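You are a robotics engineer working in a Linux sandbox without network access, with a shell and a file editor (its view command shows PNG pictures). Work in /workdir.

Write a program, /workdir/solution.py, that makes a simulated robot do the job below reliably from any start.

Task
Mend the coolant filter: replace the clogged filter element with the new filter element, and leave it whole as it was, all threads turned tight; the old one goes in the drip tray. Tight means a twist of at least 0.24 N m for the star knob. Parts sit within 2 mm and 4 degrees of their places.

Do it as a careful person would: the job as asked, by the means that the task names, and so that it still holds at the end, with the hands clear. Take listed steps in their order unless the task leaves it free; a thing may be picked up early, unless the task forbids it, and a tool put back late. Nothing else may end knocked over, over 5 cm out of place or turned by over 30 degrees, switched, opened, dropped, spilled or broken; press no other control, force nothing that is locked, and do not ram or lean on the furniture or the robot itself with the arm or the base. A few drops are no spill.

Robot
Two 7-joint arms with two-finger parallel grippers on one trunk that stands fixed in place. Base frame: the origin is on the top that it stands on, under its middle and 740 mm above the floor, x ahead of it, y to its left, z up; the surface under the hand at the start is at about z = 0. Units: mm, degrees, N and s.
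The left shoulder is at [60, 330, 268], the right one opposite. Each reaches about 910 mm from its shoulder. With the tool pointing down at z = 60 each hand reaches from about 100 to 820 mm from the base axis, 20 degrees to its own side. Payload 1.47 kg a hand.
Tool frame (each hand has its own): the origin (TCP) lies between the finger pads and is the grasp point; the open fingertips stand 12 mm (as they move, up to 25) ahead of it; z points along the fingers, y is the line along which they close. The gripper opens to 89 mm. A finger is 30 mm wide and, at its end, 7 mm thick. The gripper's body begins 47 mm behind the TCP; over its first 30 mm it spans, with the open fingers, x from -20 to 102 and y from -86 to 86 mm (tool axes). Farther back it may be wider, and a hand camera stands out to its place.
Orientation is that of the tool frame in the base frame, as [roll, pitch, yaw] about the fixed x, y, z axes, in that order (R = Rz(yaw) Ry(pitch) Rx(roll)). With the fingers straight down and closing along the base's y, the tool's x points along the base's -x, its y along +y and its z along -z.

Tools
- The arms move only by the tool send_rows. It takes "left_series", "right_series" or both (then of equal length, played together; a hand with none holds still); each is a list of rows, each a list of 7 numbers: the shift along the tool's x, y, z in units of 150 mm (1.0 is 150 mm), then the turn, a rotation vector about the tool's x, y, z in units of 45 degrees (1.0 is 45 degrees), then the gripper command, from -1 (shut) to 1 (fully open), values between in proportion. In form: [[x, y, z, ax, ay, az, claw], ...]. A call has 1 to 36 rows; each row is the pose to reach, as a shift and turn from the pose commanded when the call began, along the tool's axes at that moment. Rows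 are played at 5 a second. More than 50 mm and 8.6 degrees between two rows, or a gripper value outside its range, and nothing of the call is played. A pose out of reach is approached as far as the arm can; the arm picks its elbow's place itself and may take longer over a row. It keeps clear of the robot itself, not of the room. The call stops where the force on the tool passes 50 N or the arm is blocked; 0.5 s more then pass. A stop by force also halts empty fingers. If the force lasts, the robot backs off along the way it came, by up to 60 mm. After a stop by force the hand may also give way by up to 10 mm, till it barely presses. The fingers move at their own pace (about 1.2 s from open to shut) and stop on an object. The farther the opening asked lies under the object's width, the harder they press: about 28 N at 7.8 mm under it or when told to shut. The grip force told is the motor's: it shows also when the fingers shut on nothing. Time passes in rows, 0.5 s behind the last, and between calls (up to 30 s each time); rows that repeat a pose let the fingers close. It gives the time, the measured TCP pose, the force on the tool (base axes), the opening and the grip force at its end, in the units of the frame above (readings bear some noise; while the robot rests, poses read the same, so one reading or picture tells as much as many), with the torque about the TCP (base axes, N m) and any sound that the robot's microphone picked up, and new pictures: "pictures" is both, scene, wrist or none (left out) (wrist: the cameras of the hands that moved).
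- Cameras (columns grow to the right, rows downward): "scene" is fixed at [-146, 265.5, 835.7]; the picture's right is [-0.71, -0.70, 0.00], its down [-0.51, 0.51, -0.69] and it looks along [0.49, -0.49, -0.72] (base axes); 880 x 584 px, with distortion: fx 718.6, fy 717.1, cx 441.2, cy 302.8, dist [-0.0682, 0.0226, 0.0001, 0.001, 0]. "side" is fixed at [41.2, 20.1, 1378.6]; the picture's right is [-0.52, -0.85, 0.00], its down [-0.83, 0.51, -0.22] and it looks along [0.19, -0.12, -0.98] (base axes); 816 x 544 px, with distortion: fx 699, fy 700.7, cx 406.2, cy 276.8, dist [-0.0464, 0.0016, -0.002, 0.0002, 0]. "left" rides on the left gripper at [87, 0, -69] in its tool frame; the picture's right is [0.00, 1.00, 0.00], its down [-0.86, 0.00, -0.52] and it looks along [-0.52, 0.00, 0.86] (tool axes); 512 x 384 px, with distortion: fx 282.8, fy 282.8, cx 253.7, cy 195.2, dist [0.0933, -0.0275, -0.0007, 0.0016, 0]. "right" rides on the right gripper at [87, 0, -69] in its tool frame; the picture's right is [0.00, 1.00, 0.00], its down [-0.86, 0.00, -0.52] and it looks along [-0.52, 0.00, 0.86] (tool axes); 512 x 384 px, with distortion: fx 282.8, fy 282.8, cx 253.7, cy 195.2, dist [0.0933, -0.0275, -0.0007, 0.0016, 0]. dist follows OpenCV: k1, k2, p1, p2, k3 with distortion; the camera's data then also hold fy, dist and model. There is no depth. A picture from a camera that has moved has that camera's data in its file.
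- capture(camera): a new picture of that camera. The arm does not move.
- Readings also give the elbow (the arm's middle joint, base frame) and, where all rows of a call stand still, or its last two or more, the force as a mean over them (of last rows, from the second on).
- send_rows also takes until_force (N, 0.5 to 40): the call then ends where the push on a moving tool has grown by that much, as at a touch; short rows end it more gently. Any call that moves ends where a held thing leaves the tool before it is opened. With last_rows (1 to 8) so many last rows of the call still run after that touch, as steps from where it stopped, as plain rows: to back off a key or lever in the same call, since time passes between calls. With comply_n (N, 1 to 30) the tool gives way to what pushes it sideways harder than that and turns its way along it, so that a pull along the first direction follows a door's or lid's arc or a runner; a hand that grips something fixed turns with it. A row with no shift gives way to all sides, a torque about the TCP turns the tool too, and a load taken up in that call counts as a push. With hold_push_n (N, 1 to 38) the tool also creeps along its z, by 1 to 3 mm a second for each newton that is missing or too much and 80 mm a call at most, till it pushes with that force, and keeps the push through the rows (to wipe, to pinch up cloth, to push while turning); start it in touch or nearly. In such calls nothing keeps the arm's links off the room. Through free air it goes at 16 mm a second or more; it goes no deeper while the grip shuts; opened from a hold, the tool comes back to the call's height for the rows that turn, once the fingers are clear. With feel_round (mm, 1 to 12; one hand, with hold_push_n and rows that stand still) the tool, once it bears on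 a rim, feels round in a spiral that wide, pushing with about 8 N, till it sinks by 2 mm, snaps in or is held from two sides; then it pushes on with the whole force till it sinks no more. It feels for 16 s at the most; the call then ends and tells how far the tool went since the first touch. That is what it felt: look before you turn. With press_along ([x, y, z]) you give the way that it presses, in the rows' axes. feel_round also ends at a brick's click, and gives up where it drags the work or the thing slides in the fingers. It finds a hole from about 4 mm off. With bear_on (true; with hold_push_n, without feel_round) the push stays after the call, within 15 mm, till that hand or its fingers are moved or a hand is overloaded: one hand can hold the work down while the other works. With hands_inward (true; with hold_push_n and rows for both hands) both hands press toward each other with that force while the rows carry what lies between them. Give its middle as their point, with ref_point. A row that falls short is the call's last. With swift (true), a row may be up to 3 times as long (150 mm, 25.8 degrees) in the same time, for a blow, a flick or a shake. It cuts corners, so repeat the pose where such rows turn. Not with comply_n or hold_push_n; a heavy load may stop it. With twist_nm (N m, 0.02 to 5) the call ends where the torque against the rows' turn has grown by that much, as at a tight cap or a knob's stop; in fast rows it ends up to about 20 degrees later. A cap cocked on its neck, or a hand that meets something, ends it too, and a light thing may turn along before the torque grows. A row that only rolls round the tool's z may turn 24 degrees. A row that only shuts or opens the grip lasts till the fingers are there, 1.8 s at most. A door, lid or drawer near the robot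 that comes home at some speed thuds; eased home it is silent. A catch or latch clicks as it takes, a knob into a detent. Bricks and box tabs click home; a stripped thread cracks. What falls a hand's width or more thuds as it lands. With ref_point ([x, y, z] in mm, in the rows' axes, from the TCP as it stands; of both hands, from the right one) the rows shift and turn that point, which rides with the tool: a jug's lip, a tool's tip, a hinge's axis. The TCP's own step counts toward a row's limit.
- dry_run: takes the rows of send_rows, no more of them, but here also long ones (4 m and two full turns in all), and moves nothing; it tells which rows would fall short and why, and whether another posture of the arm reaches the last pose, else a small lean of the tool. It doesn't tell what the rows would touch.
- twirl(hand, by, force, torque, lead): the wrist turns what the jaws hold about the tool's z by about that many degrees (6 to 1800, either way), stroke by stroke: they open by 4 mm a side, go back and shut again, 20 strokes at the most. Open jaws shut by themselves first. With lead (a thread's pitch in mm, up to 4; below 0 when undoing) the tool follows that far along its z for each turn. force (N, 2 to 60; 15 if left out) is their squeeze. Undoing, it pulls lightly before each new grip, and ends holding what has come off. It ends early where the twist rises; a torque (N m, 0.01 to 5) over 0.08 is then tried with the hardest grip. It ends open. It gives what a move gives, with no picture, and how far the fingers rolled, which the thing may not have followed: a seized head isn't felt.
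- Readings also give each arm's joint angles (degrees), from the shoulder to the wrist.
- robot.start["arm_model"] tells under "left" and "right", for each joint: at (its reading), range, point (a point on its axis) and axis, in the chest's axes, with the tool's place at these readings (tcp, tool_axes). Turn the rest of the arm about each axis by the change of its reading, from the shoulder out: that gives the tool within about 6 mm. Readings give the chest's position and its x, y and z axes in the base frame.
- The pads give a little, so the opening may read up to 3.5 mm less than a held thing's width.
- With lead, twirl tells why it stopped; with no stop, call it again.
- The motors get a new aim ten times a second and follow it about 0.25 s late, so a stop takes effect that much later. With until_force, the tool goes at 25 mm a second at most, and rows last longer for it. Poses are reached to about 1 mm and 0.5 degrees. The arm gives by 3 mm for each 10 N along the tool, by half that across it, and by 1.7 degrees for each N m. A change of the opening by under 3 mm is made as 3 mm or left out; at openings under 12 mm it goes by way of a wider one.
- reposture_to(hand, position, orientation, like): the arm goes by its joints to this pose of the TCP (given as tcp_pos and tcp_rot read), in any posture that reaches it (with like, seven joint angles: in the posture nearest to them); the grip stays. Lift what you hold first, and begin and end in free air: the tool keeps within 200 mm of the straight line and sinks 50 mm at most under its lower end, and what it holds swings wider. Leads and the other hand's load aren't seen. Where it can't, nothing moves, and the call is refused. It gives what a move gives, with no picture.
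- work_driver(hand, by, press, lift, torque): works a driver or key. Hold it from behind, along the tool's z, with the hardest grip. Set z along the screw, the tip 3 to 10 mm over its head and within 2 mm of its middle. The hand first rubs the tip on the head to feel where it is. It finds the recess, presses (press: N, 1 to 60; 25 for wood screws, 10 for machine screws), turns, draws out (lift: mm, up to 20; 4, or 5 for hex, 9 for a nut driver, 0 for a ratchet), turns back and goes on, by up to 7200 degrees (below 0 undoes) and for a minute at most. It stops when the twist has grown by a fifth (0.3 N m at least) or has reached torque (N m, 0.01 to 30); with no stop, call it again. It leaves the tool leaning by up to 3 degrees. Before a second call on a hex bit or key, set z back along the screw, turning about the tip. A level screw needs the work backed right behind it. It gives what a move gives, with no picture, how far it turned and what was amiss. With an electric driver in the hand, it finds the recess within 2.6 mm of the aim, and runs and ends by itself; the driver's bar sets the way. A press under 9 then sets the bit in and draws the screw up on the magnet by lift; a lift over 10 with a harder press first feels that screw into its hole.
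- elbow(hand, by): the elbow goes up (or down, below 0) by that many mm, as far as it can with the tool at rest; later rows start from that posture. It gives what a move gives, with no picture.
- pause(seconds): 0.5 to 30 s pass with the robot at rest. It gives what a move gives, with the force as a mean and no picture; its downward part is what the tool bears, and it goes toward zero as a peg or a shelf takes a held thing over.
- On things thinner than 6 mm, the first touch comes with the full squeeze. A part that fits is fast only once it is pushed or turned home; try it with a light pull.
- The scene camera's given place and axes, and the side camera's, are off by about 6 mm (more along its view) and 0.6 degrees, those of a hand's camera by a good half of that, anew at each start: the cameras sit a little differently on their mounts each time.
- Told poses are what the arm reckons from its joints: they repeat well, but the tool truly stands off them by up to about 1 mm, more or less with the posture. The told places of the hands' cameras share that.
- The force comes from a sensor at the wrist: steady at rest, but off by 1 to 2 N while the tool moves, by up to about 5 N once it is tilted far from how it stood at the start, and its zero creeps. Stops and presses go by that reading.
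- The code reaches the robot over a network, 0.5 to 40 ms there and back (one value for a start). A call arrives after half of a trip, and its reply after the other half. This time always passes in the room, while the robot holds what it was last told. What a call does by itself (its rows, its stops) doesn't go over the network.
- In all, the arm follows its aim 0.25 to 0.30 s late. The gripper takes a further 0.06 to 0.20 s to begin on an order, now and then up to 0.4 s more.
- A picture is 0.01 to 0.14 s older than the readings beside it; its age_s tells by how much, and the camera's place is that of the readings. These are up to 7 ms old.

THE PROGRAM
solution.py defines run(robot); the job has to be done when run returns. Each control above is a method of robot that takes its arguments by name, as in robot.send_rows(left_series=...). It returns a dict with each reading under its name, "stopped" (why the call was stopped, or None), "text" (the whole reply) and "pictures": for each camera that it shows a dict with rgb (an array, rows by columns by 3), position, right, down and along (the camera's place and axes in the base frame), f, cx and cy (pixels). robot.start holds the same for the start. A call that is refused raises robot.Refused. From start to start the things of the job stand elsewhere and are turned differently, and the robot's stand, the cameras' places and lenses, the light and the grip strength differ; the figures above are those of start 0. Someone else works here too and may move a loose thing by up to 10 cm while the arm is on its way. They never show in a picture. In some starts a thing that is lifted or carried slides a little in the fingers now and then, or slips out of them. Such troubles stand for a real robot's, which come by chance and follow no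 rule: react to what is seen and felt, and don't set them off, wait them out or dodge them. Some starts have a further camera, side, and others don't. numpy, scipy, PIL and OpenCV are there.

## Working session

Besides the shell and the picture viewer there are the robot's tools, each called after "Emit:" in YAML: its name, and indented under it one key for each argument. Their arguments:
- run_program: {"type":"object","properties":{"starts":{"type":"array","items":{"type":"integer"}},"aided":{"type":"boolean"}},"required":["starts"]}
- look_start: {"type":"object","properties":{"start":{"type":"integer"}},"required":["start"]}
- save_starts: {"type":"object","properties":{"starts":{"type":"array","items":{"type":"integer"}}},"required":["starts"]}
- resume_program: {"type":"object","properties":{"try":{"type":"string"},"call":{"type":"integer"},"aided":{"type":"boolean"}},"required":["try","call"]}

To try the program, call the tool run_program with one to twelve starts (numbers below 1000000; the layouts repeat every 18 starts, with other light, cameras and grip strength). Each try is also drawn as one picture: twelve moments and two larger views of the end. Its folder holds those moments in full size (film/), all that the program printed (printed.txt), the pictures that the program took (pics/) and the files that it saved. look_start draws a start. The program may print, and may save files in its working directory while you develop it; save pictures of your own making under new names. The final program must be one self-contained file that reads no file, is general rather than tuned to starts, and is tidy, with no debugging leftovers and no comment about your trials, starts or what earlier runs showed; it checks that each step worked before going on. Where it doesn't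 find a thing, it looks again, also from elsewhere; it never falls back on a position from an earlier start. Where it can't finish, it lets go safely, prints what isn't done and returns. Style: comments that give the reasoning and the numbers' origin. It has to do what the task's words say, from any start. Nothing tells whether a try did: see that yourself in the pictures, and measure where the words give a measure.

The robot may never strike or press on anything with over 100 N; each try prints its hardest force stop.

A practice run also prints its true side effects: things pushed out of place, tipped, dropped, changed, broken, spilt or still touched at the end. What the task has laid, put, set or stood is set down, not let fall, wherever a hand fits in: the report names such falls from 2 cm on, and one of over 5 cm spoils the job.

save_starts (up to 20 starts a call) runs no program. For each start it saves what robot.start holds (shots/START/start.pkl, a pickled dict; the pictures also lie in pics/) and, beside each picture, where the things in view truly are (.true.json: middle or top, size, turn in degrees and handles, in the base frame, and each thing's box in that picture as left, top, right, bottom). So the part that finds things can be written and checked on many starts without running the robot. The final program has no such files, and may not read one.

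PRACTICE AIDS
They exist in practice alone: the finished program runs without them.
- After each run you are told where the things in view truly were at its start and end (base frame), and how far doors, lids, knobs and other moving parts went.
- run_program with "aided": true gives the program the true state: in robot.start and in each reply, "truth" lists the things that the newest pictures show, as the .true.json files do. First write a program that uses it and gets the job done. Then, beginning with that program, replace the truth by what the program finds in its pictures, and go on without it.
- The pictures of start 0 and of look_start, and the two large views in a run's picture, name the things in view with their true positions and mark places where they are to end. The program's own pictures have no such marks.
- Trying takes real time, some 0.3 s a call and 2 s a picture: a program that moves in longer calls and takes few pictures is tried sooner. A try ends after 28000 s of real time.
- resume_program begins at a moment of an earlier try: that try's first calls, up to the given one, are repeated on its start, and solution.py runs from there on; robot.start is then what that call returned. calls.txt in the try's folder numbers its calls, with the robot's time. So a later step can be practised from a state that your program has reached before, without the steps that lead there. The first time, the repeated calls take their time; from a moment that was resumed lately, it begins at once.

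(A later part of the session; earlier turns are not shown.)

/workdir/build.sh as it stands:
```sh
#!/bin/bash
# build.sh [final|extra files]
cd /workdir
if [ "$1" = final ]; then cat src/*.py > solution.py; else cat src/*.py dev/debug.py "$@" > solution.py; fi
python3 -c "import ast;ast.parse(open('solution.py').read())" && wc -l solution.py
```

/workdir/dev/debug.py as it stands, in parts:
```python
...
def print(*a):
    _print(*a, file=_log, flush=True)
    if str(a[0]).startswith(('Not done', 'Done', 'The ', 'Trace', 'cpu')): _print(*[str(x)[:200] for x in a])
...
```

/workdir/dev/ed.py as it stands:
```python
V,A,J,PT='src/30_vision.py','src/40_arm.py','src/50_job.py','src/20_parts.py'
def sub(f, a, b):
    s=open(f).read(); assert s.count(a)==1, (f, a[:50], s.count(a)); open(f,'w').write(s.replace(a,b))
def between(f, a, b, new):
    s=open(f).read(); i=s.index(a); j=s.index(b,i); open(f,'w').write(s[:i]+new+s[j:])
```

```bash
cd /workdir; cat src/40_arm.py
```

```text
# ---------------------------------------------------------------------- moving

CARRY = 35  # how high over the bench a load travels: just over the tray's rim and the small parts


def downward(yaw, lean=0.0):
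    """The tool pointing down with its camera toward yaw; lean tips the wrist that way too."""
    return spin(yaw) @ turn([0, lean, 0]) @ turn([180, 0, 0])


def fingertip(opening):
    """How far the fingertips stand ahead of the TCP: they swing on arcs, from 25 mm shut to 12 mm open."""
    return 25.2 - 13.2 * ((opening - 16) / 73) ** 2


def past_corner(a, b):
    """Distance from a corner, given the distances from its two faces (below 0 inside)."""
    return np.where((a > 0) & (b > 0), np.hypot(a, b), np.maximum(a, b))


def finger_corners(opening):
    return box(15, opening / 2 + 7, 0, fingertip(opening))


def askew(axis):
    """Is an axis, in the tool's frame, so far (33 degrees) out of the fingers' plane that no lean stands it up?"""
    return abs(axis[1]) > 0.55


def upright_lean(part, axis):
    """The tool's lean that stands a held part upright, given the part's axis in the tool's frame."""
    if askew(axis):
        return 0.0
    lean = bearing(-axis[[2, 0]])
    return wrap(lean + 20, 180) - 20 if part.reversible else lean


class Arm:
    """One arm: its kinematics, its newest readings and the commands that move it."""

    FINGERS = 22

    def __init__(self, robot, hand, readings):
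        self.robot, self.hand, self.readings = robot, hand, readings
        model = robot.start["arm_model"][hand]
        chest = Place(np.array(readings["chest position"]), np.array(readings["chest axes"]).T)
        self.zero, self.limits = np.array(model["at"]), np.array(model["range"])
        self.points, self.axes = chest.outward(np.array(model["point"])), np.array(model["axis"]) @ chest.rot.T
        self.axes /= np.linalg.norm(self.axes, axis=1, keepdims=True)
        self.first = chest * Place(np.array(model["tcp"]), np.array(model["tool_axes"]).T)
        self.base, self.sign = self.points[0, :2], np.sign(self.axes[0, 2])
        self.asked = self.opening
        self.load = None    # the held part, and its place in the tool's frame
        self.gripped = 0.0  # the opening at which it is held
        self.mishaps = []   # postures in which it was stopped, or which the robot refused

    def reading(self, name):
        return np.array(self.readings[f"{self.hand}_{name}"], float)

    @property
    def tool(self):
        return Place(self.reading("tcp_pos"), Rotation.from_euler("xyz", self.reading("tcp_rot"), True).as_matrix())

    @property
    def joints(self):
        return self.reading("joint angles")

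    @property
    def opening(self):
        return float(self.reading("opening"))

    def forward(self, q):
        """For rows of joint angles: the TCPs, the tools' axes, and a point and the axis of each joint."""
        rot, pos, points, axes = np.tile(np.eye(3), (len(q), 1, 1)), 0, [], []
        for i, (point, axis) in enumerate(zip(self.points, self.axes)):
            points.append(rot @ point + pos)
            axes.append(rot @ axis)
            rot = rot @ Rotation.from_rotvec(np.outer(q[:, i] - self.zero[i], axis), True).as_matrix()
            pos = points[-1] - rot @ point
        return rot @ self.first.pos + pos, rot @ self.first.rot, np.stack(points, 1), np.stack(axes, 1)

    def solve(self, tools, seeds):
        """Joint angles for tool places, by damped least squares, and which of them are reached.

        The third joint stays as in the seeds: it picks the elbow's side.
        """
        want, want_rot = np.array([t.pos for t in tools]), np.array([t.rot for t in tools])
        q, free = np.array(seeds, float), [0, 1, 3, 4, 5, 6]
        for _ in range(20):
            pos, rot, points, axes = self.forward(q)
            miss = np.c_[want - pos, 200 * Rotation.from_matrix(want_rot @ rot.transpose(0, 2, 1)).as_rotvec()]
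            slope = np.concatenate([np.cross(axes, pos[:, None] - points), 200 * axes], 2)[:, free]
            step = np.linalg.solve(slope @ slope.transpose(0, 2, 1) + 20 * np.eye(6), slope @ miss[..., None])
            q[:, free] += np.clip(np.degrees(step[..., 0]), -15, 15)
        inside = (q > self.limits[:, 0] + 2) & (q < self.limits[:, 1] - 2)
        return q, inside.all(1) & (np.abs(miss).max(1) < 1)

    def seed(self, tool, swivel):
        """A posture near that for a tool place: elbow up, and swivel degrees to the side."""
        azimuth = bearing(tool.xy - self.base)
        return [self.sign * azimuth - swivel, 0, swivel, 120, 0, 60, wrap(self.sign * (azimuth - tool.yaw))]

    def body(self, q):
        """Balls that cover arm, hand and load in rows of postures: their centres and radii.

        The first two are the shoulder; those from FINGERS on are fingers and load.
        """
        pos, rot, points, axes = self.forward(q)
        shoulder, elbow, wrist, flange = (points[:, i] for i in (0, 3, 4, 6))
        # The two arms are mirror images; elbow and forearm bulge toward the arm's own side.
        ahead, elbow_side, wrist_side = self.sign * axes[:, 4], -self.sign * axes[:, 3], -self.sign * axes[:, 5]
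        links = [(shoulder + side * 65 * axes[:, 1], 60) for side in (-1, 1)]
        links += [((shoulder + points[:, 2]) / 2, 65), (points[:, 2], 60)]
        links += [(elbow - 35 * elbow_side, 60), (elbow + 65 * elbow_side, 58), (wrist - 325 * ahead + 55 * elbow_side, 52)]
        links += [(wrist - back * ahead + out * wrist_side, radius) for back, out, radius in (
            (290, 0, 58), (230, 0, 56), (175, 0, 56), (115, 35, 42), (60, 68, 36), (0, 60, 46), (0, 0, 52))]
        links += [(flange - back * rot[..., 2], 50) for back in (0, 50, 100)]
        hand = [((0, -35, -85), 38), ((0, 35, -85), 38), ((0, 0, -135), 55), ((50, 0, -95), 20), ((87, 0, -69), 22)]
        half, tip = self.opening / 2, fingertip(self.opening)
        for side in (-1, 1):
            hand += [((x, side * (half + 3.5), tip - 5), 5) for x in (-10, 0, 10)]
            hand += [((0, side * (half + out), tip - back), 16) for out, back in ((2, 28), (12, 50), (26, 72))]
        if self.load:
            part, place = self.load
            low = min(part.radius, part.height / 2)
            hand += [(place.outward(np.array([0, 0, z])), part.radius) for z in (low, part.height - low)]
        centres = [c for c, _ in links] + [rot @ np.array(c, float) + pos for c, _ in hand]
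        return np.stack(centres, 1), np.array([r for _, r in links + hand], float)

    def call(self, control, **arguments):
        """Use a control of the robot and give the reason for a stop, if any; raises Lost if the load has gone."""
        self.readings.update(getattr(self.robot, control)(**arguments))
        stopped = self.readings["stopped"]
        if self.load and (abs(self.opening - self.gripped) > 2 or "left the tool" in str(stopped)):
            # Once they have had time to shut, empty fingers close far more than a shift in the grip would let them.
            self.readings.update(self.robot.pause(seconds=2))
            if self.opening < 0.62 * self.gripped:
                part, self.load = self.load[0], None
                raise Lost(f"the {part.name} slipped out")
            self.gripped = self.opening
        if "blocked" in str(stopped) or (stopped and control == "reposture_to"):
            self.mishaps.append(self.joints)
            raise Trouble(f"the {self.hand} arm was stopped on its way")
        return stopped

    def send(self, steps, **options):
        """Play rows of shift (mm) and turn (degrees) in the tool's axes."""
        claw = float(np.clip(self.asked / 44.5 - 1, -1, 1))
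        rows = [[*(np.array(step, float) / ([150] * 3 + [45] * 3)).tolist(), claw] for step in steps]
        return self.call("send_rows", **{self.hand + "_series": rows}, **options)

    def move(self, goal, pace=30.0, **options):
        """Take the tool straight to a place, by pace mm and 6 degrees a row at most."""
        while True:
            way = self.tool.inverse() * goal
            whole = np.r_[way.pos, Rotation.from_matrix(way.rot).as_rotvec(degrees=True)]
            count = int(max(np.linalg.norm(whole[:3]) / pace, np.linalg.norm(whole[3:]) / 6)) + 1
            stopped = self.send([whole * k / count for k in range(1, min(count, 36) + 1)], **options)
            if stopped or count <= 36:
                return stopped

    def set_fingers(self, opening):
        self.asked = opening
        self.send([np.zeros(6)])

    def assume(self, q):
        """Go to a posture by the joints."""
        pos, rot, _, _ = self.forward(q[None])
        try:
            self.call("reposture_to", hand=self.hand, position=pos[0].tolist(), like=q.tolist(),
                      orientation=Rotation.from_matrix(rot[0]).as_euler("xyz", True).tolist())
        except self.robot.Refused:
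            self.mishaps.append(q)
            raise NoRoom(f"the {self.hand} arm would meet the robot") from None


class Room:
    """What is known to stand about, and ways that keep clear of it."""

    def __init__(self, arms):
        self.arms = arms
        self.leaflet = self.filter = self.tray = None
        self.places = {}    # where each part is, unless it is held or lost
        self.random = np.random.default_rng(0)
        # No wall can stand where the arms start, where their shoulders swing, or in the aisle behind them.
        self.known = [ring(140, 0)[::3] + at(arm.base - [back, 0], 0) for arm in arms for back in (0, 200)]
        for arm in arms:
            centres, radii = arm.body(arm.joints[None])
            self.known += [ring(r - 25, 0)[::6] + c for c, r in zip(centres[0], radii) if r > 25]

    def square_off(self):
        """The walls run square to the base plate, so the corners between the known things are free of them too."""
        known = self.filter.inward(np.concatenate(self.known))
        self.known.append(self.filter.outward(np.array(list(product(*zip(known.min(0), known.max(0)))))))

    def wall_gap(self, points):
        """How far points lie inside the outline of all that is known: walls may stand anywhere beyond."""
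        sides = ConvexHull(np.concatenate(self.known)[:, :2]).equations
        return -(points[..., :2] @ sides[:, :2].T + sides[:, 2]).max(-1)

    def floor(self, point):
        return BASE_PLATE[-1, 2] if within(self.filter, BASE_PLATE, point) else TRAY_FLOOR * within(self.tray, TRAY, point)

    def on_rod(self, part):
        place = self.places.get(part)
        return bool(place) and np.linalg.norm(place.xy - self.filter.xy) < 8 and place.pos[2] > 20

    def blocks(self):
        """What stands on the bench, as upright blocks: place, half lengths, rounding and height."""
        blocks = [(standing(arm.base), (0, 0), *size) for arm in self.arms for size in ((66, 20), (52, 200))]
        if self.filter:
            blocks += [(self.filter, *block) for block in FIXTURE]
        if self.tray:
            for half, side in product(np.diag(TRAY[-1, :2]), (-1, 1)):
                blocks.append((self.tray * standing(side * half), TRAY[-1, :2] - half, 3, TRAY[-1, 2]))
        for part, place in self.places.items():
            middle, points = place.outward(part.middle), place.outward(part.solid)
            blocks.append((standing(middle), (0, 0), np.hypot(*(points - middle).T[:2]).max(), points[:, 2].max()))
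        return blocks

    def gap(self, points, arm, aim=None):
        """Distance of points from the things, the trunk and the other arm; but not from what stands at aim."""
        gaps = [leaflet_gap(self.leaflet, points)] if self.leaflet else []
        for place, half, rounding, height in self.blocks():
            if aim is None or np.linalg.norm(place.xy - aim) > 8:
                x, y = np.moveaxis(np.abs(place.inward(points)[..., :2]) - half, -1, 0)
                gaps.append(past_corner(past_corner(x, y) - rounding, points[..., 2] - height))
        other = next(a for a in self.arms if a is not arm)
        centres, radii = other.body(other.joints[None])
        balls = cdist(points.reshape(-1, 3), np.r_[TRUNK[:, :3], centres[0]]) - np.r_[TRUNK[:, 3], radii]
        return np.min(gaps + [balls.min(1).reshape(points.shape[:-1])], axis=0)

    def judge(self, arm, q, aim=None):
        """For rows of postures: the least gap, and a score in mm that grows with gaps up to 35 mm.

        Passing the known outline isn't forbidden, for mostly no wall is there, but it costs dearly.
        At an aim, fingers and load are meant to come close to the bench.
        """
        centres, radii = arm.body(q)
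        gaps = self.gap(centres, arm, aim)
        last = None if aim is None else Arm.FINGERS
        gaps[:, :last] = np.minimum(gaps[:, :last], centres[:, :last, 2])
        gaps = np.minimum(gaps - radii, 35)[:, 2:]
        least, beyond = gaps.min(1), np.minimum(self.wall_gap(centres) - radii, 10).min(1)
        score = least + 0.2 * gaps.mean(1) + 2 * beyond + 5 * np.minimum(least - 8, 0)
        for mishap in arm.mishaps:
            score -= 10 * np.maximum(20 - np.abs(q - mishap)[:, :6].max(1), 0)
        return least, score

    def choose(self, arm, tools, costs=0.0, rise=0.0, aim=None):
        """The best of several tool places, each to be entered from rise mm above: it and the posture up there."""
        swivels, index = np.array(list(product((0, -25, 25, -50, 50, -75, 75), range(len(tools))))).T
        q = np.array([arm.seed(tools[i], swivel) for swivel, i in zip(swivels, index)])
        score = np.full(len(q), np.inf)
        for height in np.linspace(0, rise, 3 if rise else 1):
            q, reached = arm.solve([tools[i].raised(height) for i in index], q)
            gap, here = self.judge(arm, q, aim)
            q, index, score = (values[reached & (gap > 0)] for values in (q, index, np.minimum(score, here)))
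            if len(q) == 0:
                raise NoRoom("the hand has no room")
        # A small swivel and a last joint near its middle leave room for whatever comes next.
        score -= (np.zeros(len(tools)) + costs)[index] + 0.08 * np.abs(q[:, 2]) + 0.05 * np.abs(q[:, 6])
        best = (score - 0.08 * np.abs(q - arm.joints)[:, :6].max(1)).argmax()
        return tools[index[best]], q[best]

    def route(self, arm, goal):
        """The corners of a way to a posture that touches nothing known.

        If the direct way is tighter than its ends, two corners on it are pushed
        about at random, hand and elbow, by less and less, and the best are kept.
        """
        def rate(ways):
            q = np.linspace(ways[:, :-1], ways[:, 1:], 9, axis=2)[:, :, 1:]
            gap, score = (values.reshape(len(ways), -1) for values in self.judge(arm, q.reshape(-1, 7)))
            length = np.abs(np.diff(ways, axis=1))[..., :6].max(2).sum(1)
            # A load had better go round a thing than over it.
            height = arm.forward(ways.reshape(-1, 7))[0][:, 2].reshape(len(ways), -1).sum(1) if arm.load else 0
            return gap.min(1), score.min(1), score.min(1) + score.mean(1) - 0.2 * length - 0.1 * height

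        best = direct = np.linspace(arm.joints, goal, 4)
        end_gaps, end_scores = self.judge(arm, direct[::3])
        (gap,), (worst,), (merit,) = rate(direct[None])
        if worst > end_scores.min() - 5:
            return direct[::3]
        pos, rot, _, _ = arm.forward(direct[1:3])
        push = np.zeros((2, 4))
        for spread in (60, 140, 100, 60, 30) + (140, 100, 60, 30) * (arm.load is None):
            noise = self.random.normal(size=(40, 1, 4)) + 0.6 * self.random.normal(size=(40, 2, 4))
            pushes = push + spread * noise * [0.8, 0.8, 0.8, 0.3]
            seeds = direct[1:3] + pushes[..., 3:] * [-1, 0, 1, 0, 0, 0, 0]
            tools = [Place(pos[k] + pair[k, :3], rot[k]) for pair in pushes for k in (0, 1)]
            corners, reached = arm.solve(tools, seeds.reshape(-1, 7))
            ways = np.tile(direct, (40, 1, 1))
            ways[:, 1:3] = corners.reshape(-1, 2, 7)
            gaps, _, merits = rate(ways)
            merits[~reached.reshape(-1, 2).all(1)] = -np.inf
            if merits.max() > merit:
                i = merits.argmax()
                best, push, gap, merit = ways[i], pushes[i], gaps[i], merits[i]
        if gap < min(end_gaps[0], 3) - 1:
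            raise NoRoom(f"the {arm.hand} arm finds no free way")
        return best

    def sink(self, arm, before, q, after):
        """Lower a posture on a way till the load is at carrying height, or passes something by 16 mm."""
        (pos,), (rot,), _, _ = arm.forward(q[None])
        tool, (part, held) = Place(pos, rot), arm.load
        spare = max((tool * held).outward(part.solid)[:, 2].min() - CARRY, 0)
        lower, reached = arm.solve([tool.raised(-drop) for drop in np.linspace(0, spare, 10)], [q] * 10)
        ways = np.concatenate([np.linspace(end, lower, 10, axis=1) for end in (before, after)], 1)
        gap, score = (values.reshape(10, -1) for values in self.judge(arm, ways.reshape(-1, 7)))
        free = reached & ((gap >= np.minimum(gap[0], 16) - 0.5) & (score > score[0] - 40)).all(1)
        return lower[free][-1] if free.any() else q

    def travel(self, arm, goal):
        """Bring the arm to a posture.  A load goes slowly, in short steps, and low: if it slips, it hasn't far to fall."""
        corners = self.route(arm, goal)
        way = [arm.joints]
        for start, end in zip(corners, corners[1:]):
            steps = int(np.abs(end - start)[:6].max() / (18 if arm.load else 70)) + 1
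            way += list(np.linspace(start, end, steps + 1)[1:])
        for i in range(1, len(way) - 1) if arm.load else ():
            way[i] = self.sink(arm, *way[i - 1:i + 2])
        for q in way[1:]:
            arm.assume(q)
```

```bash
cd /workdir; sed -n 1,400p src/50_job.py
```

```text
# --------------------------------------------------------------------- the job

class Job:
    def __init__(self, robot):
        self.robot = robot
        readings = dict(robot.start)
        self.arm, self.idle = Arm(robot, "right", readings), Arm(robot, "left", readings)
        self.room = Room([self.arm, self.idle])
        self.places = self.room.places
        self.mount = np.zeros(6)
        self.cruise = None      # the height from which the hand has gone straight down, if it has
        self.located = None     # the part that has been sought out since the last pick

    # ---- flying

    def fly(self, tools, costs=0.0, rise=0.0, aim=None):
        """Travel to rise mm over the best of these tool places, and give that place."""
        tool, q = self.room.choose(self.arm, tools, costs, rise, aim)
        self.cruise = None
        self.room.travel(self.arm, q)
        self.cruise = self.arm.tool.pos[2]
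        return tool

    def ascend(self, most=np.inf):
        """Go straight up to where the hand came from."""
        tool = self.arm.tool
        if self.cruise and self.cruise > tool.pos[2] + 1:
            if self.arm.move(tool.raised(min(self.cruise - tool.pos[2], most)), pace=12):
                raise Trouble("the hand was held back on its way up")

    def clear_idle_arm(self):
        """Put the left arm where the right one won't meet it over the filter."""
        idle, room = self.idle, self.room
        # While the filter is still to be found, it is the bench between the arms that has to be clear.
        goal = room.filter.xy if room.filter else (self.arm.base + idle.base) / 2 + [170, 50]
        tools = [Place(at(idle.base + reach * unit(azimuth), z), downward(azimuth + yaw))
                 for azimuth, reach, z, yaw in product(range(-90, 136, 15), (260, 340, 420), (400, 540), (0, 120))]
        q, reached = idle.solve(tools, [idle.seed(tool, 0) for tool in tools])
        centres, radii = idle.body(q)
        needed = np.array([at(goal + (self.arm.base - goal) * back, z) for back in (0, 0.2) for z in range(200, 601, 100)])
        clear = (np.linalg.norm(centres[:, :, None] - needed, axis=-1).min(2) - radii).min(1)
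        gap, score = room.judge(idle, q)
        # The right wrist needs 120 mm round its axis; only beyond that do the walls decide.
        score += 15 * np.minimum(clear, 120) + np.minimum(clear, 200)
        for i in np.argsort(np.where(reached & (gap > 0), -score, np.inf))[:4]:
            with suppress(NoRoom):
                return room.travel(idle, q[i])

    # ---- looking

    def masked(self, picture, arm):
        """A hand camera's view, without the fingers and what they hold."""
        view, half, tip = View(picture, self.mount), arm.opening / 2, fingertip(arm.opening)
        for side in (-1, 1):
            finger = [[x, side * (half + out), tip - back] for x in (-16, 16)
                      for out, back in ((-0.5, -1), (9, -1), (-0.5, 60), (40, 60))]
            view.hide(arm.tool.outward(np.array(finger)))
        if arm.load:
            part, held = arm.load
            view.hide((arm.tool * held).outward(drum(part.radius + 3, -10, part.height)))
        return view

    def look(self):
        self.arm.send([np.zeros(6)], pictures="wrist")
        return self.masked(self.arm.readings["pictures"]["right"], self.arm)

    def look_from(self, tools, costs=0.0):
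        """Yield the view from the best of these tool places, if the arm gets there well clear of any wall."""
        try:
            _, q = self.room.choose(self.arm, tools, costs)
            centres, radii = self.arm.body(q[None])
            if (self.room.wall_gap(centres) - radii).min() < -50:
                return
            self.cruise = None
            self.room.travel(self.arm, q)
        except NoRoom:
            return
        yield self.look()

    def circle(self, xy, height, sides, aside=0.0):
        """Yield views of a point from several sides, with the TCP this high and this far toward that side."""
        azimuth = bearing(xy - self.arm.base)
        shifts = np.array(list(product((-60, 0, 40, 80), (0, 50), (-20, 0, 20))))
        for side in sides:
            tools = [Place(at(xy - back * unit(azimuth) + aside * unit(azimuth + side + yaw), height + up),
                           downward(azimuth + side + yaw)) for back, up, yaw in shifts]
            yield from self.look_from(tools, np.abs(shifts) @ [0.2, 0.2, 0.1])

    def lookouts(self):
        """Take the hand camera round the bench, high over everything, and yield its views."""
        between = (self.arm.base + self.idle.base) / 2
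        for shift, yaw in product(([280, -120], [280, 80], [330, -300]), (180, 90, 270, 0)):
            yield from self.look_from([Place(at(between + shift, 370), downward(yaw + d)) for d in (-20, 0, 20)])

    def on_bench(self, view, point):
        """Could a loose thing be at this point, or is it a drawing on the leaflet or a piece of the filter?"""
        sight = np.linspace(view.camera.pos, point, 60)
        if self.room.leaflet and leaflet_gap(self.room.leaflet, sight).min() < 0:
            return False
        return not within(self.room.filter, BASE_PLATE, point)

    def note_filter(self, place):
        self.room.filter = place
        for part in (OLD, PLATE, HOUSING, COLLAR, KNOB):
            self.places[part] = standing(place.xy, part.seat)

    def note_tray(self, views):
        """Look for the tray in these views; True if it is there."""
        match, place = find_tray(views, self.on_bench)
        if match > 0.5:
            self.room.tray = place
            self.room.known.append(place.outward(TRAY))
        return match > 0.5

    def measure(self, view, part, guess, spread):
        """An upright part's place from its outline, sought within about spread mm of a guess; None if it isn't there."""
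        def place(x):
            return standing(x[:2], guess.pos[2], x[2])

        start = np.r_[guess.xy, guess.yaw]
        if part is KNOB and spread > 5:
            start[2] = max(range(0, 60, 5), key=lambda yaw: view.match(place([*guess.xy, yaw]).outward(part.mark), part.colour))
        x, share = fit(lambda x: [(view, part.mark, place(x), part.colour)], start,
                       np.array([spread, spread, 15 if part is KNOB else 0.01]), (10, 5, 2))
        return place(x) if share > 0.4 else None

    def spot(self, view, part):
        """Update a loose, upright part's place if the view shows it there or up to 14 cm off."""
        def allowed(view, point):
            others = [place.xy for other, place in self.places.items() if other is not part]
            return (np.linalg.norm(point[:2] - self.places[part].xy) < 140 and self.on_bench(view, point)
                    and not within(self.room.tray, TRAY, point) and cdist([point[:2]], others).min() > 25)

        # A dark part may merge with its shadow into a patch of another shape, so its known place is tried too.
        patches = [xy for match, xy in sightings([view], part.mark, part.colour, 0, allowed)[:3] if match > 0.45]
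        for xy in patches + [self.places[part].xy]:
            place = self.measure(view, part, standing(xy), 10)
            if place and view.match(place.outward(part.mark), part.colour)[0] > 0.55:
                self.places[part] = place
                return

    def handy(self, part):
        """Does a part stand upright on the open bench?"""
        return self.places[part].upright and self.places[part].pos[2] == 0

    def refresh(self, view):
        """Someone may have moved the loose parts: update their places; True if one is over 15 mm from its old one."""
        before = dict(self.places)
        for part in filter(self.handy, before):
            self.spot(view, part)
        return any(np.linalg.norm(self.places[part].xy - place.xy) > 15 for part, place in before.items())

    def survey(self):
        """Find the leaflet, the filter, the new element and the tray to within some 25 mm."""
        room, arms = self.room, {"left": self.idle, "right": self.arm}
        views = [self.masked(picture, arms[name]) if name in arms else View(picture)
                 for name, picture in self.robot.start["pictures"].items()]
        lookouts = self.lookouts()
        while True:
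            room.leaflet = room.leaflet or find_leaflet(views)
            if room.leaflet:
                room.known.append(room.leaflet.outward(LEAFLET))
            housings = sightings(views, HOUSING.mark, "blue", HOUSING.seat, self.on_bench)
            if not room.filter and housings and housings[0][0] > 0.35:
                self.note_filter(standing(housings[0][1]))
            elements = sightings(views, NEW.mark, "green", 0, self.on_bench)
            if elements and elements[0][0] > 0.5:
                self.places[NEW] = standing(elements[0][1])
            found = {"leaflet": room.leaflet, "filter": room.filter, "tray": self.note_tray(views), NEW.name: NEW in self.places}
            if len(views) == len(self.robot.start["pictures"]):
                self.clear_idle_arm()
            if all(found.values()):
                return
            views.append(next(lookouts, None))
            if views[-1] is None:
                raise Trouble("not found: " + ", ".join(name for name in found if not found[name]))

    def calibrate(self):
        """Find the filter's axis and the hand camera's true place on its mount.

        Seen from several sides the filter stays put while the mount's error
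        turns with the hand, so one fit tells the two apart.
        """
        room = self.room
        views = list(self.circle(room.filter.xy, 330, (-100, 0, 100)))
        near = sightings(views, HOUSING.mark, "blue", HOUSING.seat, lambda _, p: np.linalg.norm(p[:2] - room.filter.xy) < 90)
        if near and near[0][0] > 0.25:
            self.note_filter(standing(near[0][1]))
        views += self.circle(room.filter.xy, 215, (130, 45, -45, -130))
        if len(views) < 3:
            raise Trouble("the filter could not be viewed from enough sides")

        def scene(x, pieces):
            for view in views:
                view.remount(x[3:])
            return [(view, shape, standing(x[:2], z, x[2]), colour) for view in views for shape, z, colour in pieces]

        # The mount is off by about 3 mm and 0.35 degrees.
        spread = np.array([20, 20, 10, 3, 3, 3, 0.35, 0.35, 0.35])
        pieces = [(HOUSING.mark, HOUSING.seat, "blue")]
        x, _ = fit(lambda x: scene(x, pieces), np.r_[room.filter.xy, np.zeros(7)], spread, (24, 12, 6))
        x[2] = max(range(0, 180, 5), key=lambda yaw: sum(
            view.match(standing(x[:2], 0, yaw).outward(BASE_PLATE), "slate")[0] for view in views))
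        pieces.append((BASE_PLATE, 0, "slate"))
        x, share = fit(lambda x: scene(x, pieces), np.r_[x[:3], np.zeros(6)], spread, first=x)
        if share < 0.4:
            raise Trouble("the filter's outline is not clear")
        self.mount = x[3:]
        self.note_filter(standing(x[:2], 0, x[2]))
        room.square_off()
        self.places[KNOB] = self.measure(views[-1], KNOB, self.places[KNOB], 6) or self.places[KNOB]
        for view in views:
            self.refresh(view)

    def bare(self, view, part):
        """Hide in a view all that is known and might pass for a lost part, or stand in front of it."""
        room = self.room
        for other, place in self.places.items():
            view.hide(place.outward(drum(other.radius + 2, -1, other.height + 1)))
        for (x, y), rounding, top in FIXTURE[1:]:
            view.hide(room.filter.outward(np.r_[drum(rounding, 6, top) + [x, y, 0], drum(rounding, 6, top) - [x, y, 0]]))
        view.hide(room.leaflet.outward(LEAFLET))
        for *centre, radius in TRUNK:
            view.hide(drum(radius - 8, -30, 30) + centre)
        if part is PLATE:
            view.hide(room.tray.outward(TRAY * 1.1))
        if part in (KNOB, OLD):
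            view.discount(room.filter.outward(BASE_PLATE))
        if part is NEW:
            view.bridge(NEW.colour)     # only its end caps are green
        return view

    def rod_views(self):
        return list(self.circle(self.room.filter.xy, 215, (-45, 45, 130)))

    def seen_on_rod(self, views, part):
        """Note a part's place if it is on the rod.  A stuck part stands 15 mm or more over its seat."""
        z = height_on_rod(views, part, self.room.filter.xy)
        if z is not None:
            self.places[part] = standing(self.room.filter.xy, part.seat if z < part.seat + 8 and part is not KNOB else z)
        return z is not None

    def poses(self, part, near):
        """Look closely at each patch that may be a lost part, first round a point, then anywhere; yields (match, place)."""
        room, tried = self.room, []

        def allowed(_, point):
            # The bench ends some 80 mm behind the robot's middle.
            return room.wall_gap(point) > -150 and point[0] > -80

        for search in (self.circle(near, 300, (0, 120, -120)), self.lookouts()):
            wide = [self.bare(view, part) for view in search]
            for match, xy in sightings(wide, part.solid, part.colour, 0, allowed)[:8]:
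                if match > 0.2 and all(np.linalg.norm(xy - other) > 25 for other in tried):
                    tried.append(xy)
                    close = [self.bare(view, part) for view in self.circle(xy, 140, (-130, -45, 45, 130), 50)]
                    yield find_pose(close if len(close) > 2 else close + wide, part, xy, room.floor)

    def locate(self, part):
        """Seek a lost part, on the rod or on the bench."""
        arm, room = self.arm, self.room
        near = arm.tool.xy
        # Up there the hand is clear of the part, however it lies.
        arm.move(arm.tool.raised(max(150 - arm.tool.pos[2], 0)))
        if np.linalg.norm(near - room.filter.xy) < 40 and self.seen_on_rod(self.rod_views(), part):
            return
        # In the open a part matches by 0.75 or more, a shadow by 0.55 at most; a doubtful one is tried for want of a better.
        best, found = 0.5, None
        for match, place in self.poses(part, near):
            if match > best and (match > 0.62 or room.wall_gap(place.pos) > 0):
                best, found = match, place
            if best > 0.62:
                break
        if not found:
            raise Trouble(f"the {part.name} is nowhere to be seen")
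        middle = found.outward(part.middle)
        self.places[part] = standing(middle) if found.tilt < 10 and not room.floor(middle) else found
        self.located = part
        room.known.append(found.outward(part.solid))
        self.refresh(self.look())   # in falling it may have knocked others aside

    # ---- taking

    def grasps(self, part, place):
        """Tool places from which the fingers, as they are open now, close level on a part; and their costs."""
        axis, solid = place.rot[:, 2], place.outward(part.solid)
        if abs(axis[2]) > 0.98:
            yaws = [(place.yaw + yaw, 0) for yaw in range(0, 360, 60 if part is KNOB and place.upright else 20)]
        else:
            yaws = [(bearing(axis) + skew, 2 * abs(wrap(skew, 180))) for skew in range(0, 360, 15)]
        yaws = [(yaw, cost) for yaw, cost in yaws if np.ptp(solid[:, :2] @ unit(yaw + 90)) < self.arm.opening - 4]
        # Nothing else may stand where the fingertips pass as they close.
        sweep = np.array(list(product((-13, 0, 13), np.linspace(-0.5, 0.5, 9) * self.arm.opening, [fingertip(part.width)])))
        # The pads' middle, 12 mm ahead of the TCP, takes a fallen part by its widest piece.
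        pads = place.outward(np.array([0, 0, part.grip - 12]) if place.tilt < 40 else part.pieces[0].mean(0))
        leans = [0] if part is KNOB and self.room.on_rod(part) else range(-40, 41, 10)
        tools, costs = [], []
        for lean, (yaw, cost) in product(leans, yaws):
            rot = downward(yaw, lean)
            tool = Place(pads - 12 * rot[:, 2], rot)
            tips = tool.outward(finger_corners(part.width))[:, 2].min()
            tool = tool.raised(max(solid[:, 2].min() + 1.8 - tips, 0))
            if self.room.gap(tool.outward(sweep), self.arm, place.outward(part.middle)[:2]).min() < 0:
                continue
            tools.append(tool)
            # The less the tool has to lean to stand the part up, the better; most of all toward its camera.
            later = upright_lean(part, axis @ rot)
            cost += abs(lean) + 2 * abs(later) + 3 * max(later - 25, 0) + 5 * max(-later - 80 - part.rights / 2, 0)
            # A grip askew only serves to get a part out of a tight place.
            costs.append(cost + 600 * askew(axis @ rot))
        if not tools:
            raise NoRoom("the hand has no room")
        return tools, np.array(costs)

    def openings(self, part):
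        """Some 10 mm of room on either side of the grip or of a fallen part; then less; then room for any grip."""
        upright = part in self.places and self.places[part].upright
        usual = max(part.width + 20, 2 * part.radius + (6 if upright else 20))
        return usual, usual - 10, min(np.hypot(2 * part.radius, part.height) + 12, 89)

    def hover(self, part):
        """Bring the open hand over a part; gives the tool's place for gripping it, in the part's frame."""
        place = self.places[part]
        rise = max(ROD_TOP + 25 - place.pos[2], 35) if self.room.on_rod(part) else 90
        for opening in self.openings(part):
            self.arm.set_fingers(opening)
            with suppress(NoRoom):
                return place.inverse() * self.fly(*self.grasps(part, place), rise, place.outward(part.middle)[:2])
        if not self.room.on_rod(part):
            with suppress(NoRoom):
                self.drag(part)
        raise Lost(f"the hand can't get at the {part.name}")

    def drag(self, part):
        """Draw a part out of a corner, with the fingertips pressed lightly on its top."""
        arm, room, place = self.arm, self.room, self.places[part]
        middle = place.outward(part.middle)
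        arm.set_fingers(0)
        tools, costs = [], []
        for along, lean, yaw in product((-0.3, 0, 0.3), range(-40, 41, 20), range(0, 360, 30)):
            top = at(middle + along * part.height * place.rot[:, 2], place.outward(part.solid)[:, 2].max())
            tools.append(Place(top, downward(yaw, lean)) * standing((0, 0), -fingertip(arm.opening)))
            costs.append(abs(lean) / 2 + 30 * abs(along))
        tool = self.fly(tools, np.array(costs), 20, middle[:2])
        # The way to take is that which leaves the part most room, and the arm some.
        shifts = np.array([[at(far * unit(way), 0) for far in (20, 40, 60)] for way in range(0, 360, 15)])
        q, reached = arm.solve([Place(tool.pos + s, tool.rot) for s in shifts.reshape(-1, 3)], [arm.joints] * 72)
        free = (reached & (room.judge(arm, q, middle[:2])[0] > 0)).reshape(-1, 3).all(1)
        if not free.any():
            raise NoRoom("the hand has no room")
        points = at(middle, 0) + shifts
        gaps = np.minimum(room.gap(points, arm, middle[:2]), room.wall_gap(points) + 30).sum(1)
        self.lower(tool)
        # 1.5 mm deeper, the arm's give makes that some 5 N.
        arm.move(arm.tool.raised(-1.5))
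        arm.move(Place(arm.tool.pos + shifts[np.where(free, gaps, -np.inf).argmax(), -1], tool.rot), pace=4, until_force=15)
        self.ascend()

    def reach_for(self, part):
        """Bring the open fingers round a part."""
        arm, place, grasp = self.arm, self.places[part], self.hover(part)
        if self.handy(part):
            if self.refresh(self.look()) or (part is KNOB and abs(wrap(self.places[part].yaw - place.yaw, 60)) > 10):
                raise Trouble("things keep being moved")
            place = Place(self.places[part].pos, place.rot)
        # The last look is taken with the fingertips 8 mm over the part.
        over = place.outward(part.solid)[:, 2].max() + 8 - (place * grasp).outward(finger_corners(arm.opening))[:, 2].min()
        arm.move((place * grasp).raised(over), pace=20)
        view = self.look()
        seen = place.upright and self.measure(view, part, place, 3)
        if seen and np.linalg.norm(seen.xy - place.xy) < 6:
            place = standing(seen.xy, place.pos[2], place.yaw + wrap(seen.yaw - place.yaw, 60))
            arm.move((place * grasp).raised(over - 4))
        elif self.handy(part) and (part is not self.located or view.match(place.outward(part.mark), part.colour)[0] < 0.4):
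            raise Lost(f"the {part.name} does not stand as it did")
        if arm.move(place * grasp, pace=4, until_force=6):
            raise Lost(f"the fingers met something on their way to the {part.name}")
        self.places[part] = place

    def grip(self, part, fallen=False):
        """Shut the fingers, and tell by their opening that the part is between them."""
        self.arm.set_fingers(0)
        # The pads give by up to 3.5 mm, and the knob's star is 5 mm wider across its points.
        least, most = part.width - 3.5, part.width + (6 if part is KNOB else 3.5)
        if fallen:
            least, most = 0.6 * min(part.width, part.height), np.hypot(2 * part.radius, part.height)
        if not least < self.arm.opening < most:
            raise Lost(f"the fingers did not close on the {part.name}")

    def pick(self, part):
        """Take a part from where it is, on the rod or on the bench, and lift it clear."""
        arm, on_rod = self.arm, self.room.on_rod(part)
        self.reach_for(part)
        self.located = None
        if part is KNOB and on_rod:
            self.unscrew()
        self.grip(part, self.places[part].tilt > 10)
        arm.load, arm.gripped = (part, arm.tool.inverse() * self.places.pop(part)), arm.opening
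        self.ascend(np.inf if on_rod else CARRY)
```

```bash
cd /workdir; sed -n 401,900p src/50_job.py
```

```text
    # ---- putting

    def bring_over(self, spots, costs, leans, rise, step=20):
        """Carry the load to rise mm over the best of these spots; gives the tool's place for setting it there.

        leans are counted from the lean that stands it upright, and cost 3 a degree.
        """
        part, held = self.arm.load
        tools, totals = [], []
        for lean, yaw in product(leans, range(0, 360, step)):
            tool = Place(np.zeros(3), downward(yaw, upright_lean(part, held.rot[:, 2]) + lean))
            place = tool * held
            # Under a steep lean a finger may be lower than the load.
            low = min(place.outward(part.solid)[:, 2].min(), tool.outward(finger_corners(self.arm.opening))[:, 2].min() - 1)
            tools += [Place(spot - at(place.outward(part.middle), low), tool.rot) for spot in spots]
            totals += [cost + 3 * abs(lean) for cost in costs]
        return self.fly(tools, np.array(totals), rise, spots[0][:2])

    def lower(self, tool, clear=12):
        """Go down till the load bears, slowly from clear mm over the tool's place on; gives how far over it that is.

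        A part may have slid down in the fingers, so the whole way is felt.
        """
        arm = self.arm
        if arm.tool.pos[2] > tool.pos[2] + clear + 3:
            arm.move(tool.raised(clear), pace=5, until_force=6)
        # The light touch may be mere noise or a rub; the firmer one settles that.
        for force in (3, 6):
            arm.move(tool.raised(-6), pace=1.5, until_force=force)
            over = arm.tool.pos[2] - tool.pos[2]
            if over < 1.5:
                break
        return over

    def let_go(self):
        """Open the hand and go up; gives the place at which the load was left, had it not slid."""
        arm, (part, held) = self.arm, self.arm.load
        place = arm.tool * held
        arm.load = None
        arm.set_fingers(max(arm.opening + 20, 2 * part.radius + 6))
        self.ascend()
        return place

    def free_spots(self, part):
        """Up to 12 patches of bench, 40 mm apart, with room for a part and the hand round it; and their costs."""
        room = self.room
        xy = np.reshape(np.mgrid[100:700:10, -600:600:10], (2, -1)).T
        points = np.c_[xy, np.zeros(len(xy))]
        reach = np.linalg.norm(xy - self.arm.base, axis=1)
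        free = np.minimum(room.gap(points, self.arm), room.wall_gap(points) + 10) - part.radius
        for z in range(100, 601, 100):
            free = np.minimum(free, room.gap(points + [0, 0, z], self.arm) - (50 if z == 100 else 70))
        # Near the filter the carries are short; the wrist needs 120 mm from a wall.
        costs = 0.12 * np.linalg.norm(xy - room.filter.xy, axis=1) + 0.2 * np.maximum(340 - reach, 0)
        costs += 0.6 * np.maximum(120 - room.wall_gap(points), 0)
        costs -= np.minimum(free, 60) + 0.2 * np.minimum(free, 100)
        best = []
        for i in np.argsort(costs):
            if len(best) < 12 and free[i] > 25 and 260 < reach[i] < 620 and not within(room.tray, TRAY, points[i]):
                if all(np.linalg.norm(xy[i] - other) >= 40 for other in xy[best]):
                    best.append(i)
        if not best:
            raise NoRoom(f"no room for the {part.name}")
        return points[best], costs[best]

    def park(self):
        """Set the load on a free patch of the bench: upright, or as much nearer to that as the hand can lean."""
        arm, (part, held) = self.arm, self.arm.load
        upright, now = upright_lean(part, held.rot[:, 2]), bearing(-arm.tool.rot[2, [2, 0]])
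        spots, costs = self.free_spots(part)
        for tilt in (*(-np.sign(upright) * np.array([0, part.rights / 2, part.rights, 90])), now - upright):
            # Beyond these leans the wrist or the camera would be in the bench.
            if -80 <= upright + tilt <= 45:
                with suppress(NoRoom):
                    tool = self.bring_over(spots, costs, [tilt], CARRY + 0.7 * abs(upright + tilt), 30)
                    break
        else:
            raise NoRoom(f"no room for the {part.name}")
        self.refresh(self.look())
        if self.room.gap(at((tool * held).outward(part.middle), 0), arm) < part.radius + 15:
            raise Trouble("the patch is no longer free")
        over = self.lower(tool)
        if not -5 < over < 25:
            raise Trouble(f"the {part.name} did not meet the bench")
        place = self.let_go()
        if over > 2.5 or abs(upright) > 20 or place.tilt > 2:
            raise Lost(f"the {part.name} may not stand as it should")
        self.places[part] = standing(place.xy, 0, place.yaw)

    def discard(self):
        """Stand the load in the middle of the drip tray.  Far off, the arm has to lean it; let go, it rocks upright."""
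        room = self.room
        for _ in range(4):
            aim = room.tray.xy
            tool = self.bring_over([at(aim, TRAY_FLOOR)], [0], (0, 10, -10, 20, -20), CARRY + 8)
            if not any(self.note_tray([view]) for view in chain([self.look()], self.lookouts())):
                raise Trouble("the tray is nowhere to be seen")
            if self.cruise and np.linalg.norm(room.tray.xy - aim) < 12:
                break
        else:
            raise Trouble("the tray keeps moving")
        if self.lower(tool) > 20:
            raise Trouble("the tray's floor was not reached")
        left = standing(self.let_go().xy, TRAY_FLOOR)
        seen = self.measure(self.look(), OLD, left, 10)
        if seen:
            self.places[OLD] = seen
        else:
            self.locate(OLD)
        if not self.discarded():
            raise Trouble("the clogged element does not stay in the tray")

    def discarded(self):
        return OLD in self.places and within(self.room.tray, TRAY, self.places[OLD].outward(OLD.middle), -10)

    def check_on_rod(self, part):
        """Make sure that a part that has been let go is on the rod; mostly the view from above settles that."""
        if not (self.seen_on_rod([self.look()], part) or self.seen_on_rod(self.rod_views(), part)):
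            raise Lost(f"the {part.name} is not seen on the rod")

    def thread(self):
        """Put the load over the rod and down to its seat."""
        arm, part = self.arm, self.arm.load[0]
        clear = ROD_TOP - part.seat
        tool = self.bring_over([at(self.room.filter.xy, part.seat)], [0], [0], clear + 25)
        over, before = self.lower(tool, clear + 10), np.inf
        # It may catch on the rod, the core tube or the spigot, each 15 mm or more over
        # its seat.  If it stays lower than that, it is home and has slid in the fingers.
        for _ in range(5):
            if over < 1.5 or before - 1 < over < 12:
                break
            arm.send([np.zeros(6)] * 2, hold_push_n=6, feel_round=4, press_along=(-arm.tool.rot[2]).tolist())
            tool = Place(at(arm.tool.xy, tool.pos[2]), tool.rot)
            before, over = over, self.lower(tool, clear)
        if over > 12:
            raise Trouble(f"the {part.name} does not go down")
        self.let_go()
        self.check_on_rod(part)
        if self.places[part].pos[2] != part.seat:
            raise Trouble(f"the {part.name} sticks over its seat")

    # ---- the knob

    def roll_room(self, way):
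        """How far, up to 120 degrees, the hand can roll one way round (1 is clockwise).  The last joint ends at 170."""
        q = self.arm.joints + np.outer(way * np.arange(-120, 121, 5), np.eye(7)[6])
        gaps, _ = self.room.judge(self.arm, q, self.room.filter.xy)
        # A stroke is a lobe of the star at least, so in a tight corner the margin has to yield.
        for margin in (15, 8, 4, 0):
            free = (gaps > min(gaps[24] - 1, margin)) & (np.abs(q[:, 6]) < 165)
            ahead, back = (5 * np.argmin(np.r_[side, False]) for side in (free[25:], free[23::-1]))
            if ahead + back >= 70:
                break
        return ahead

    def strokes(self, way, **options):
        """Turn the knob one way round, following its thread, in strokes that keep the hand's camera clear of things.

        After each, with the fingers still shut, yields the degrees turned in all and the reason for a stop, if any.
        """
        arm, first, elbow, rolled = self.arm, self.arm.tool, self.arm.reading("elbow")[2], 0
        for _ in range(60):
            arm.set_fingers(KNOB.width + 18)
            # Going back by whole lobes of the star, the pads meet two lobes each again.
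            back = way * 60 * (self.roll_room(-way) // 60)
            goal = Place(first.pos - [0, 0, way * PITCH * rolled / 360], downward(arm.tool.yaw + back))
            arm.move(arm.tool * standing((0, 0), 0, -back))
            # The elbow sags as the hand rolls to and fro.
            if arm.reading("elbow")[2] < elbow - 10:
                arm.call("elbow", hand="right", by=elbow - arm.reading("elbow")[2])
            # The knob drags the hand off its commanded place; only after a free move do the two agree again.
            arm.move(goal)
            self.grip(KNOB)
            before, angle = arm.tool, way * self.roll_room(way)
            stopped = arm.move(before * standing((0, 0), PITCH * angle / 360, angle), **options)
            rolled += abs(wrap(arm.tool.yaw - before.yaw))
            yield rolled, stopped
            if rolled > 9 * 360:
                break
        raise Lost("the knob does not come to the end of its thread")

    def on_thread(self):
        """Does the gripped knob withstand a light pull?"""
        return self.arm.move(self.arm.tool.raised(7), pace=1, until_force=4)

    def unscrew(self):
        """Turn the knob till it comes off: 7 mm of thread are 5.6 turns."""
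        for _ in self.strokes(-1):
            if not self.on_thread():
                tool = self.arm.tool
                self.places[KNOB] = standing(tool.xy, tool.pos[2] - KNOB.grip, tool.yaw)
                return

    def start_thread(self):
        """Set the knob on the rod's end and turn it in by 60 degrees, pressing lightly."""
        arm = self.arm
        if arm.load[1].tilt < 177:
            raise Trouble("the knob is not held along the tool's axis")
        tool = self.bring_over([at(self.room.filter.xy, ROD_TOP)], [0], [0], 30)
        tool = Place(tool.pos, tool.rot @ spin(min(self.roll_room(1) - 60, 0)))
        for _ in range(2):
            arm.move(tool.raised(12), pace=5, until_force=6)
            if self.lower(tool) > 2.5:
                raise Trouble("the knob has slid in the fingers and might start askew")
            arm.send([[0, 0, 0, 0, 0, angle] for angle in range(0, 61, 10)], hold_push_n=3)
            if self.on_thread():
                return
        raise Trouble("the knob does not catch the thread")

    def screw_on(self):
        """Start the knob on its thread, run it down and tighten it."""
        arm = self.arm
        self.start_thread()
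        arm.load = None
        for rolled, stopped in self.strokes(1, twist_nm=0.2):
            if stopped and self.roll_room(1) >= 40 and self.tighten():
                break
        # Stiff before 4.5 turns, it is cross-threaded or bears on something that isn't home.
        if rolled < 4.5 * 360:
            raise Lost("the knob did not run down its thread")
        arm.set_fingers(self.openings(KNOB)[0])
        self.ascend()
        self.check_on_rod(KNOB)

    def tighten(self):
        """Go on by up to 36 degrees in steps of some 0.04 N m; True once the twist is well over the 0.24 N m asked.

        Single readings chatter by 0.25 N m, so a mean of twelve decides.  Near 0.5 N m, and with
        a weak grip sooner, the lobes prise the jaws open; once they do, a smaller margin has to serve.
        """
        arm, opening, twists = self.arm, self.arm.opening, []
        for _ in range(12):
            for step in (3, 0, 0, 0, 0, 0):
                arm.send([[0, 0, 0, 0, 0, step]])
                twists.append(arm.reading("torque")[2])
            if np.mean(twists[-12:]) > (0.3 if arm.opening > opening + 1 else 0.42):
                return True
        return False

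    # ---- the order of work

    def see_to(self, part, put=None):
        """Take a part and put it in its place; with no put, just get it off the rod.

        Each round starts from what is known, so a mishap only costs a round.  A part
        that has fallen is taken up and set down again, even if it fell into its place.
        """
        arm, troubles = self.arm, []
        for _ in range(60):
            try:
                if not arm.load and arm.asked == 0:
                    arm.set_fingers(self.openings(part)[0])
                self.ascend()
                if arm.load:
                    self.park()     # which also makes for a fresh grip
                elif part not in self.places:
                    self.locate(part)
                elif not put and not self.room.on_rod(part):
                    return
                else:
                    square = self.handy(part) or self.room.on_rod(part)
                    self.pick(part)
                    if put and square:
                        return put()
            except Trouble as trouble:
                troubles.append(str(trouble))
                lost = isinstance(trouble, Lost)
                if lost:
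                    self.places.pop(part, None)
                # Slips come by chance, so they get more tries than a step that fails the same way each time.
                if troubles.count(troubles[-1]) == (10 if lost else 5):
                    break
        raise Trouble(troubles[-1])

    def work(self):
        """Do the job, yielding before each step what it is."""
        yield "finding the things"
        self.survey()
        self.calibrate()
        for part in (KNOB, COLLAR, HOUSING, PLATE):
            yield f"taking the {part.name} off"
            self.see_to(part)
        yield "putting the clogged element in the tray"
        try:
            self.see_to(OLD, self.discard)
        except Trouble:
            if not self.discarded():
                raise
            print("The clogged element fell into the tray and could not be set down there anew.")
        for part in (NEW, PLATE, HOUSING, COLLAR):
            yield f"fitting the {part.name}"
            self.see_to(part, self.thread)
        yield "screwing the star knob tight"
        self.see_to(KNOB, self.screw_on)

    def withdraw(self):
        """Leave the hand empty and well over the work."""
        arm = self.arm
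        if arm.load:
            # Straight down onto whatever is there, rather than let it fall.
            arm.move(arm.tool.raised(-arm.tool.pos[2]), pace=3, until_force=5)
            self.let_go()
        if arm.asked == 0:
            arm.set_fingers(89)
        arm.move(arm.tool.raised(max(260 - arm.tool.pos[2], 0)))


def run(robot):
    job, step = Job(robot), None
    try:
        for step in job.work():
            print(step.capitalize())
    except Exception as trouble:    # whatever it is, the hand has to end empty and clear
        print(f"Not done: {step} and all that follows it, because {trouble}.")
    else:
        print("Done: the new element is in, the knob is tight and the clogged element is in the tray.")
    try:
        job.withdraw()
    except (Trouble, robot.Refused) as trouble:
        print(f"The hand could not withdraw: {trouble}.")
```

```bash
cd /workdir; python3 - <<'E'
exec(open('dev/ed.py').read())
sub(J,'''                if troubles.count(troubles[-1]) == (10 if lost else 5):
                    break
''','''                if troubles.count(troubles[-1]) == (10 if lost else 5):
                    break
                print(f"  Trying again, because {trouble}.")
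''')
E
./build.sh final; diff solution.py old/final_v4b.py; cp solution.py old/final_v5.py; cp -r src old/src_v5; cat dev/brief.sh
```

```text
1557 solution.py
1509d1508
<                 print(f"  Trying again, because {trouble}.")
#!/bin/bash
# troubles of a run in brief
for d in "$@"; do f=$d/log.txt; [ -f $f ] || f=$d/printed.txt; echo "== $d"; grep -E "^ *(! [a-z_]+ |locate|   find_pose|   REFUSED|Not done|Traceback|INJ)|left the tool|force on the tool passed|blocked" $f | grep -vE "^! pick" | cut -c1-${W:-170} | head -${N:-30}; done
```

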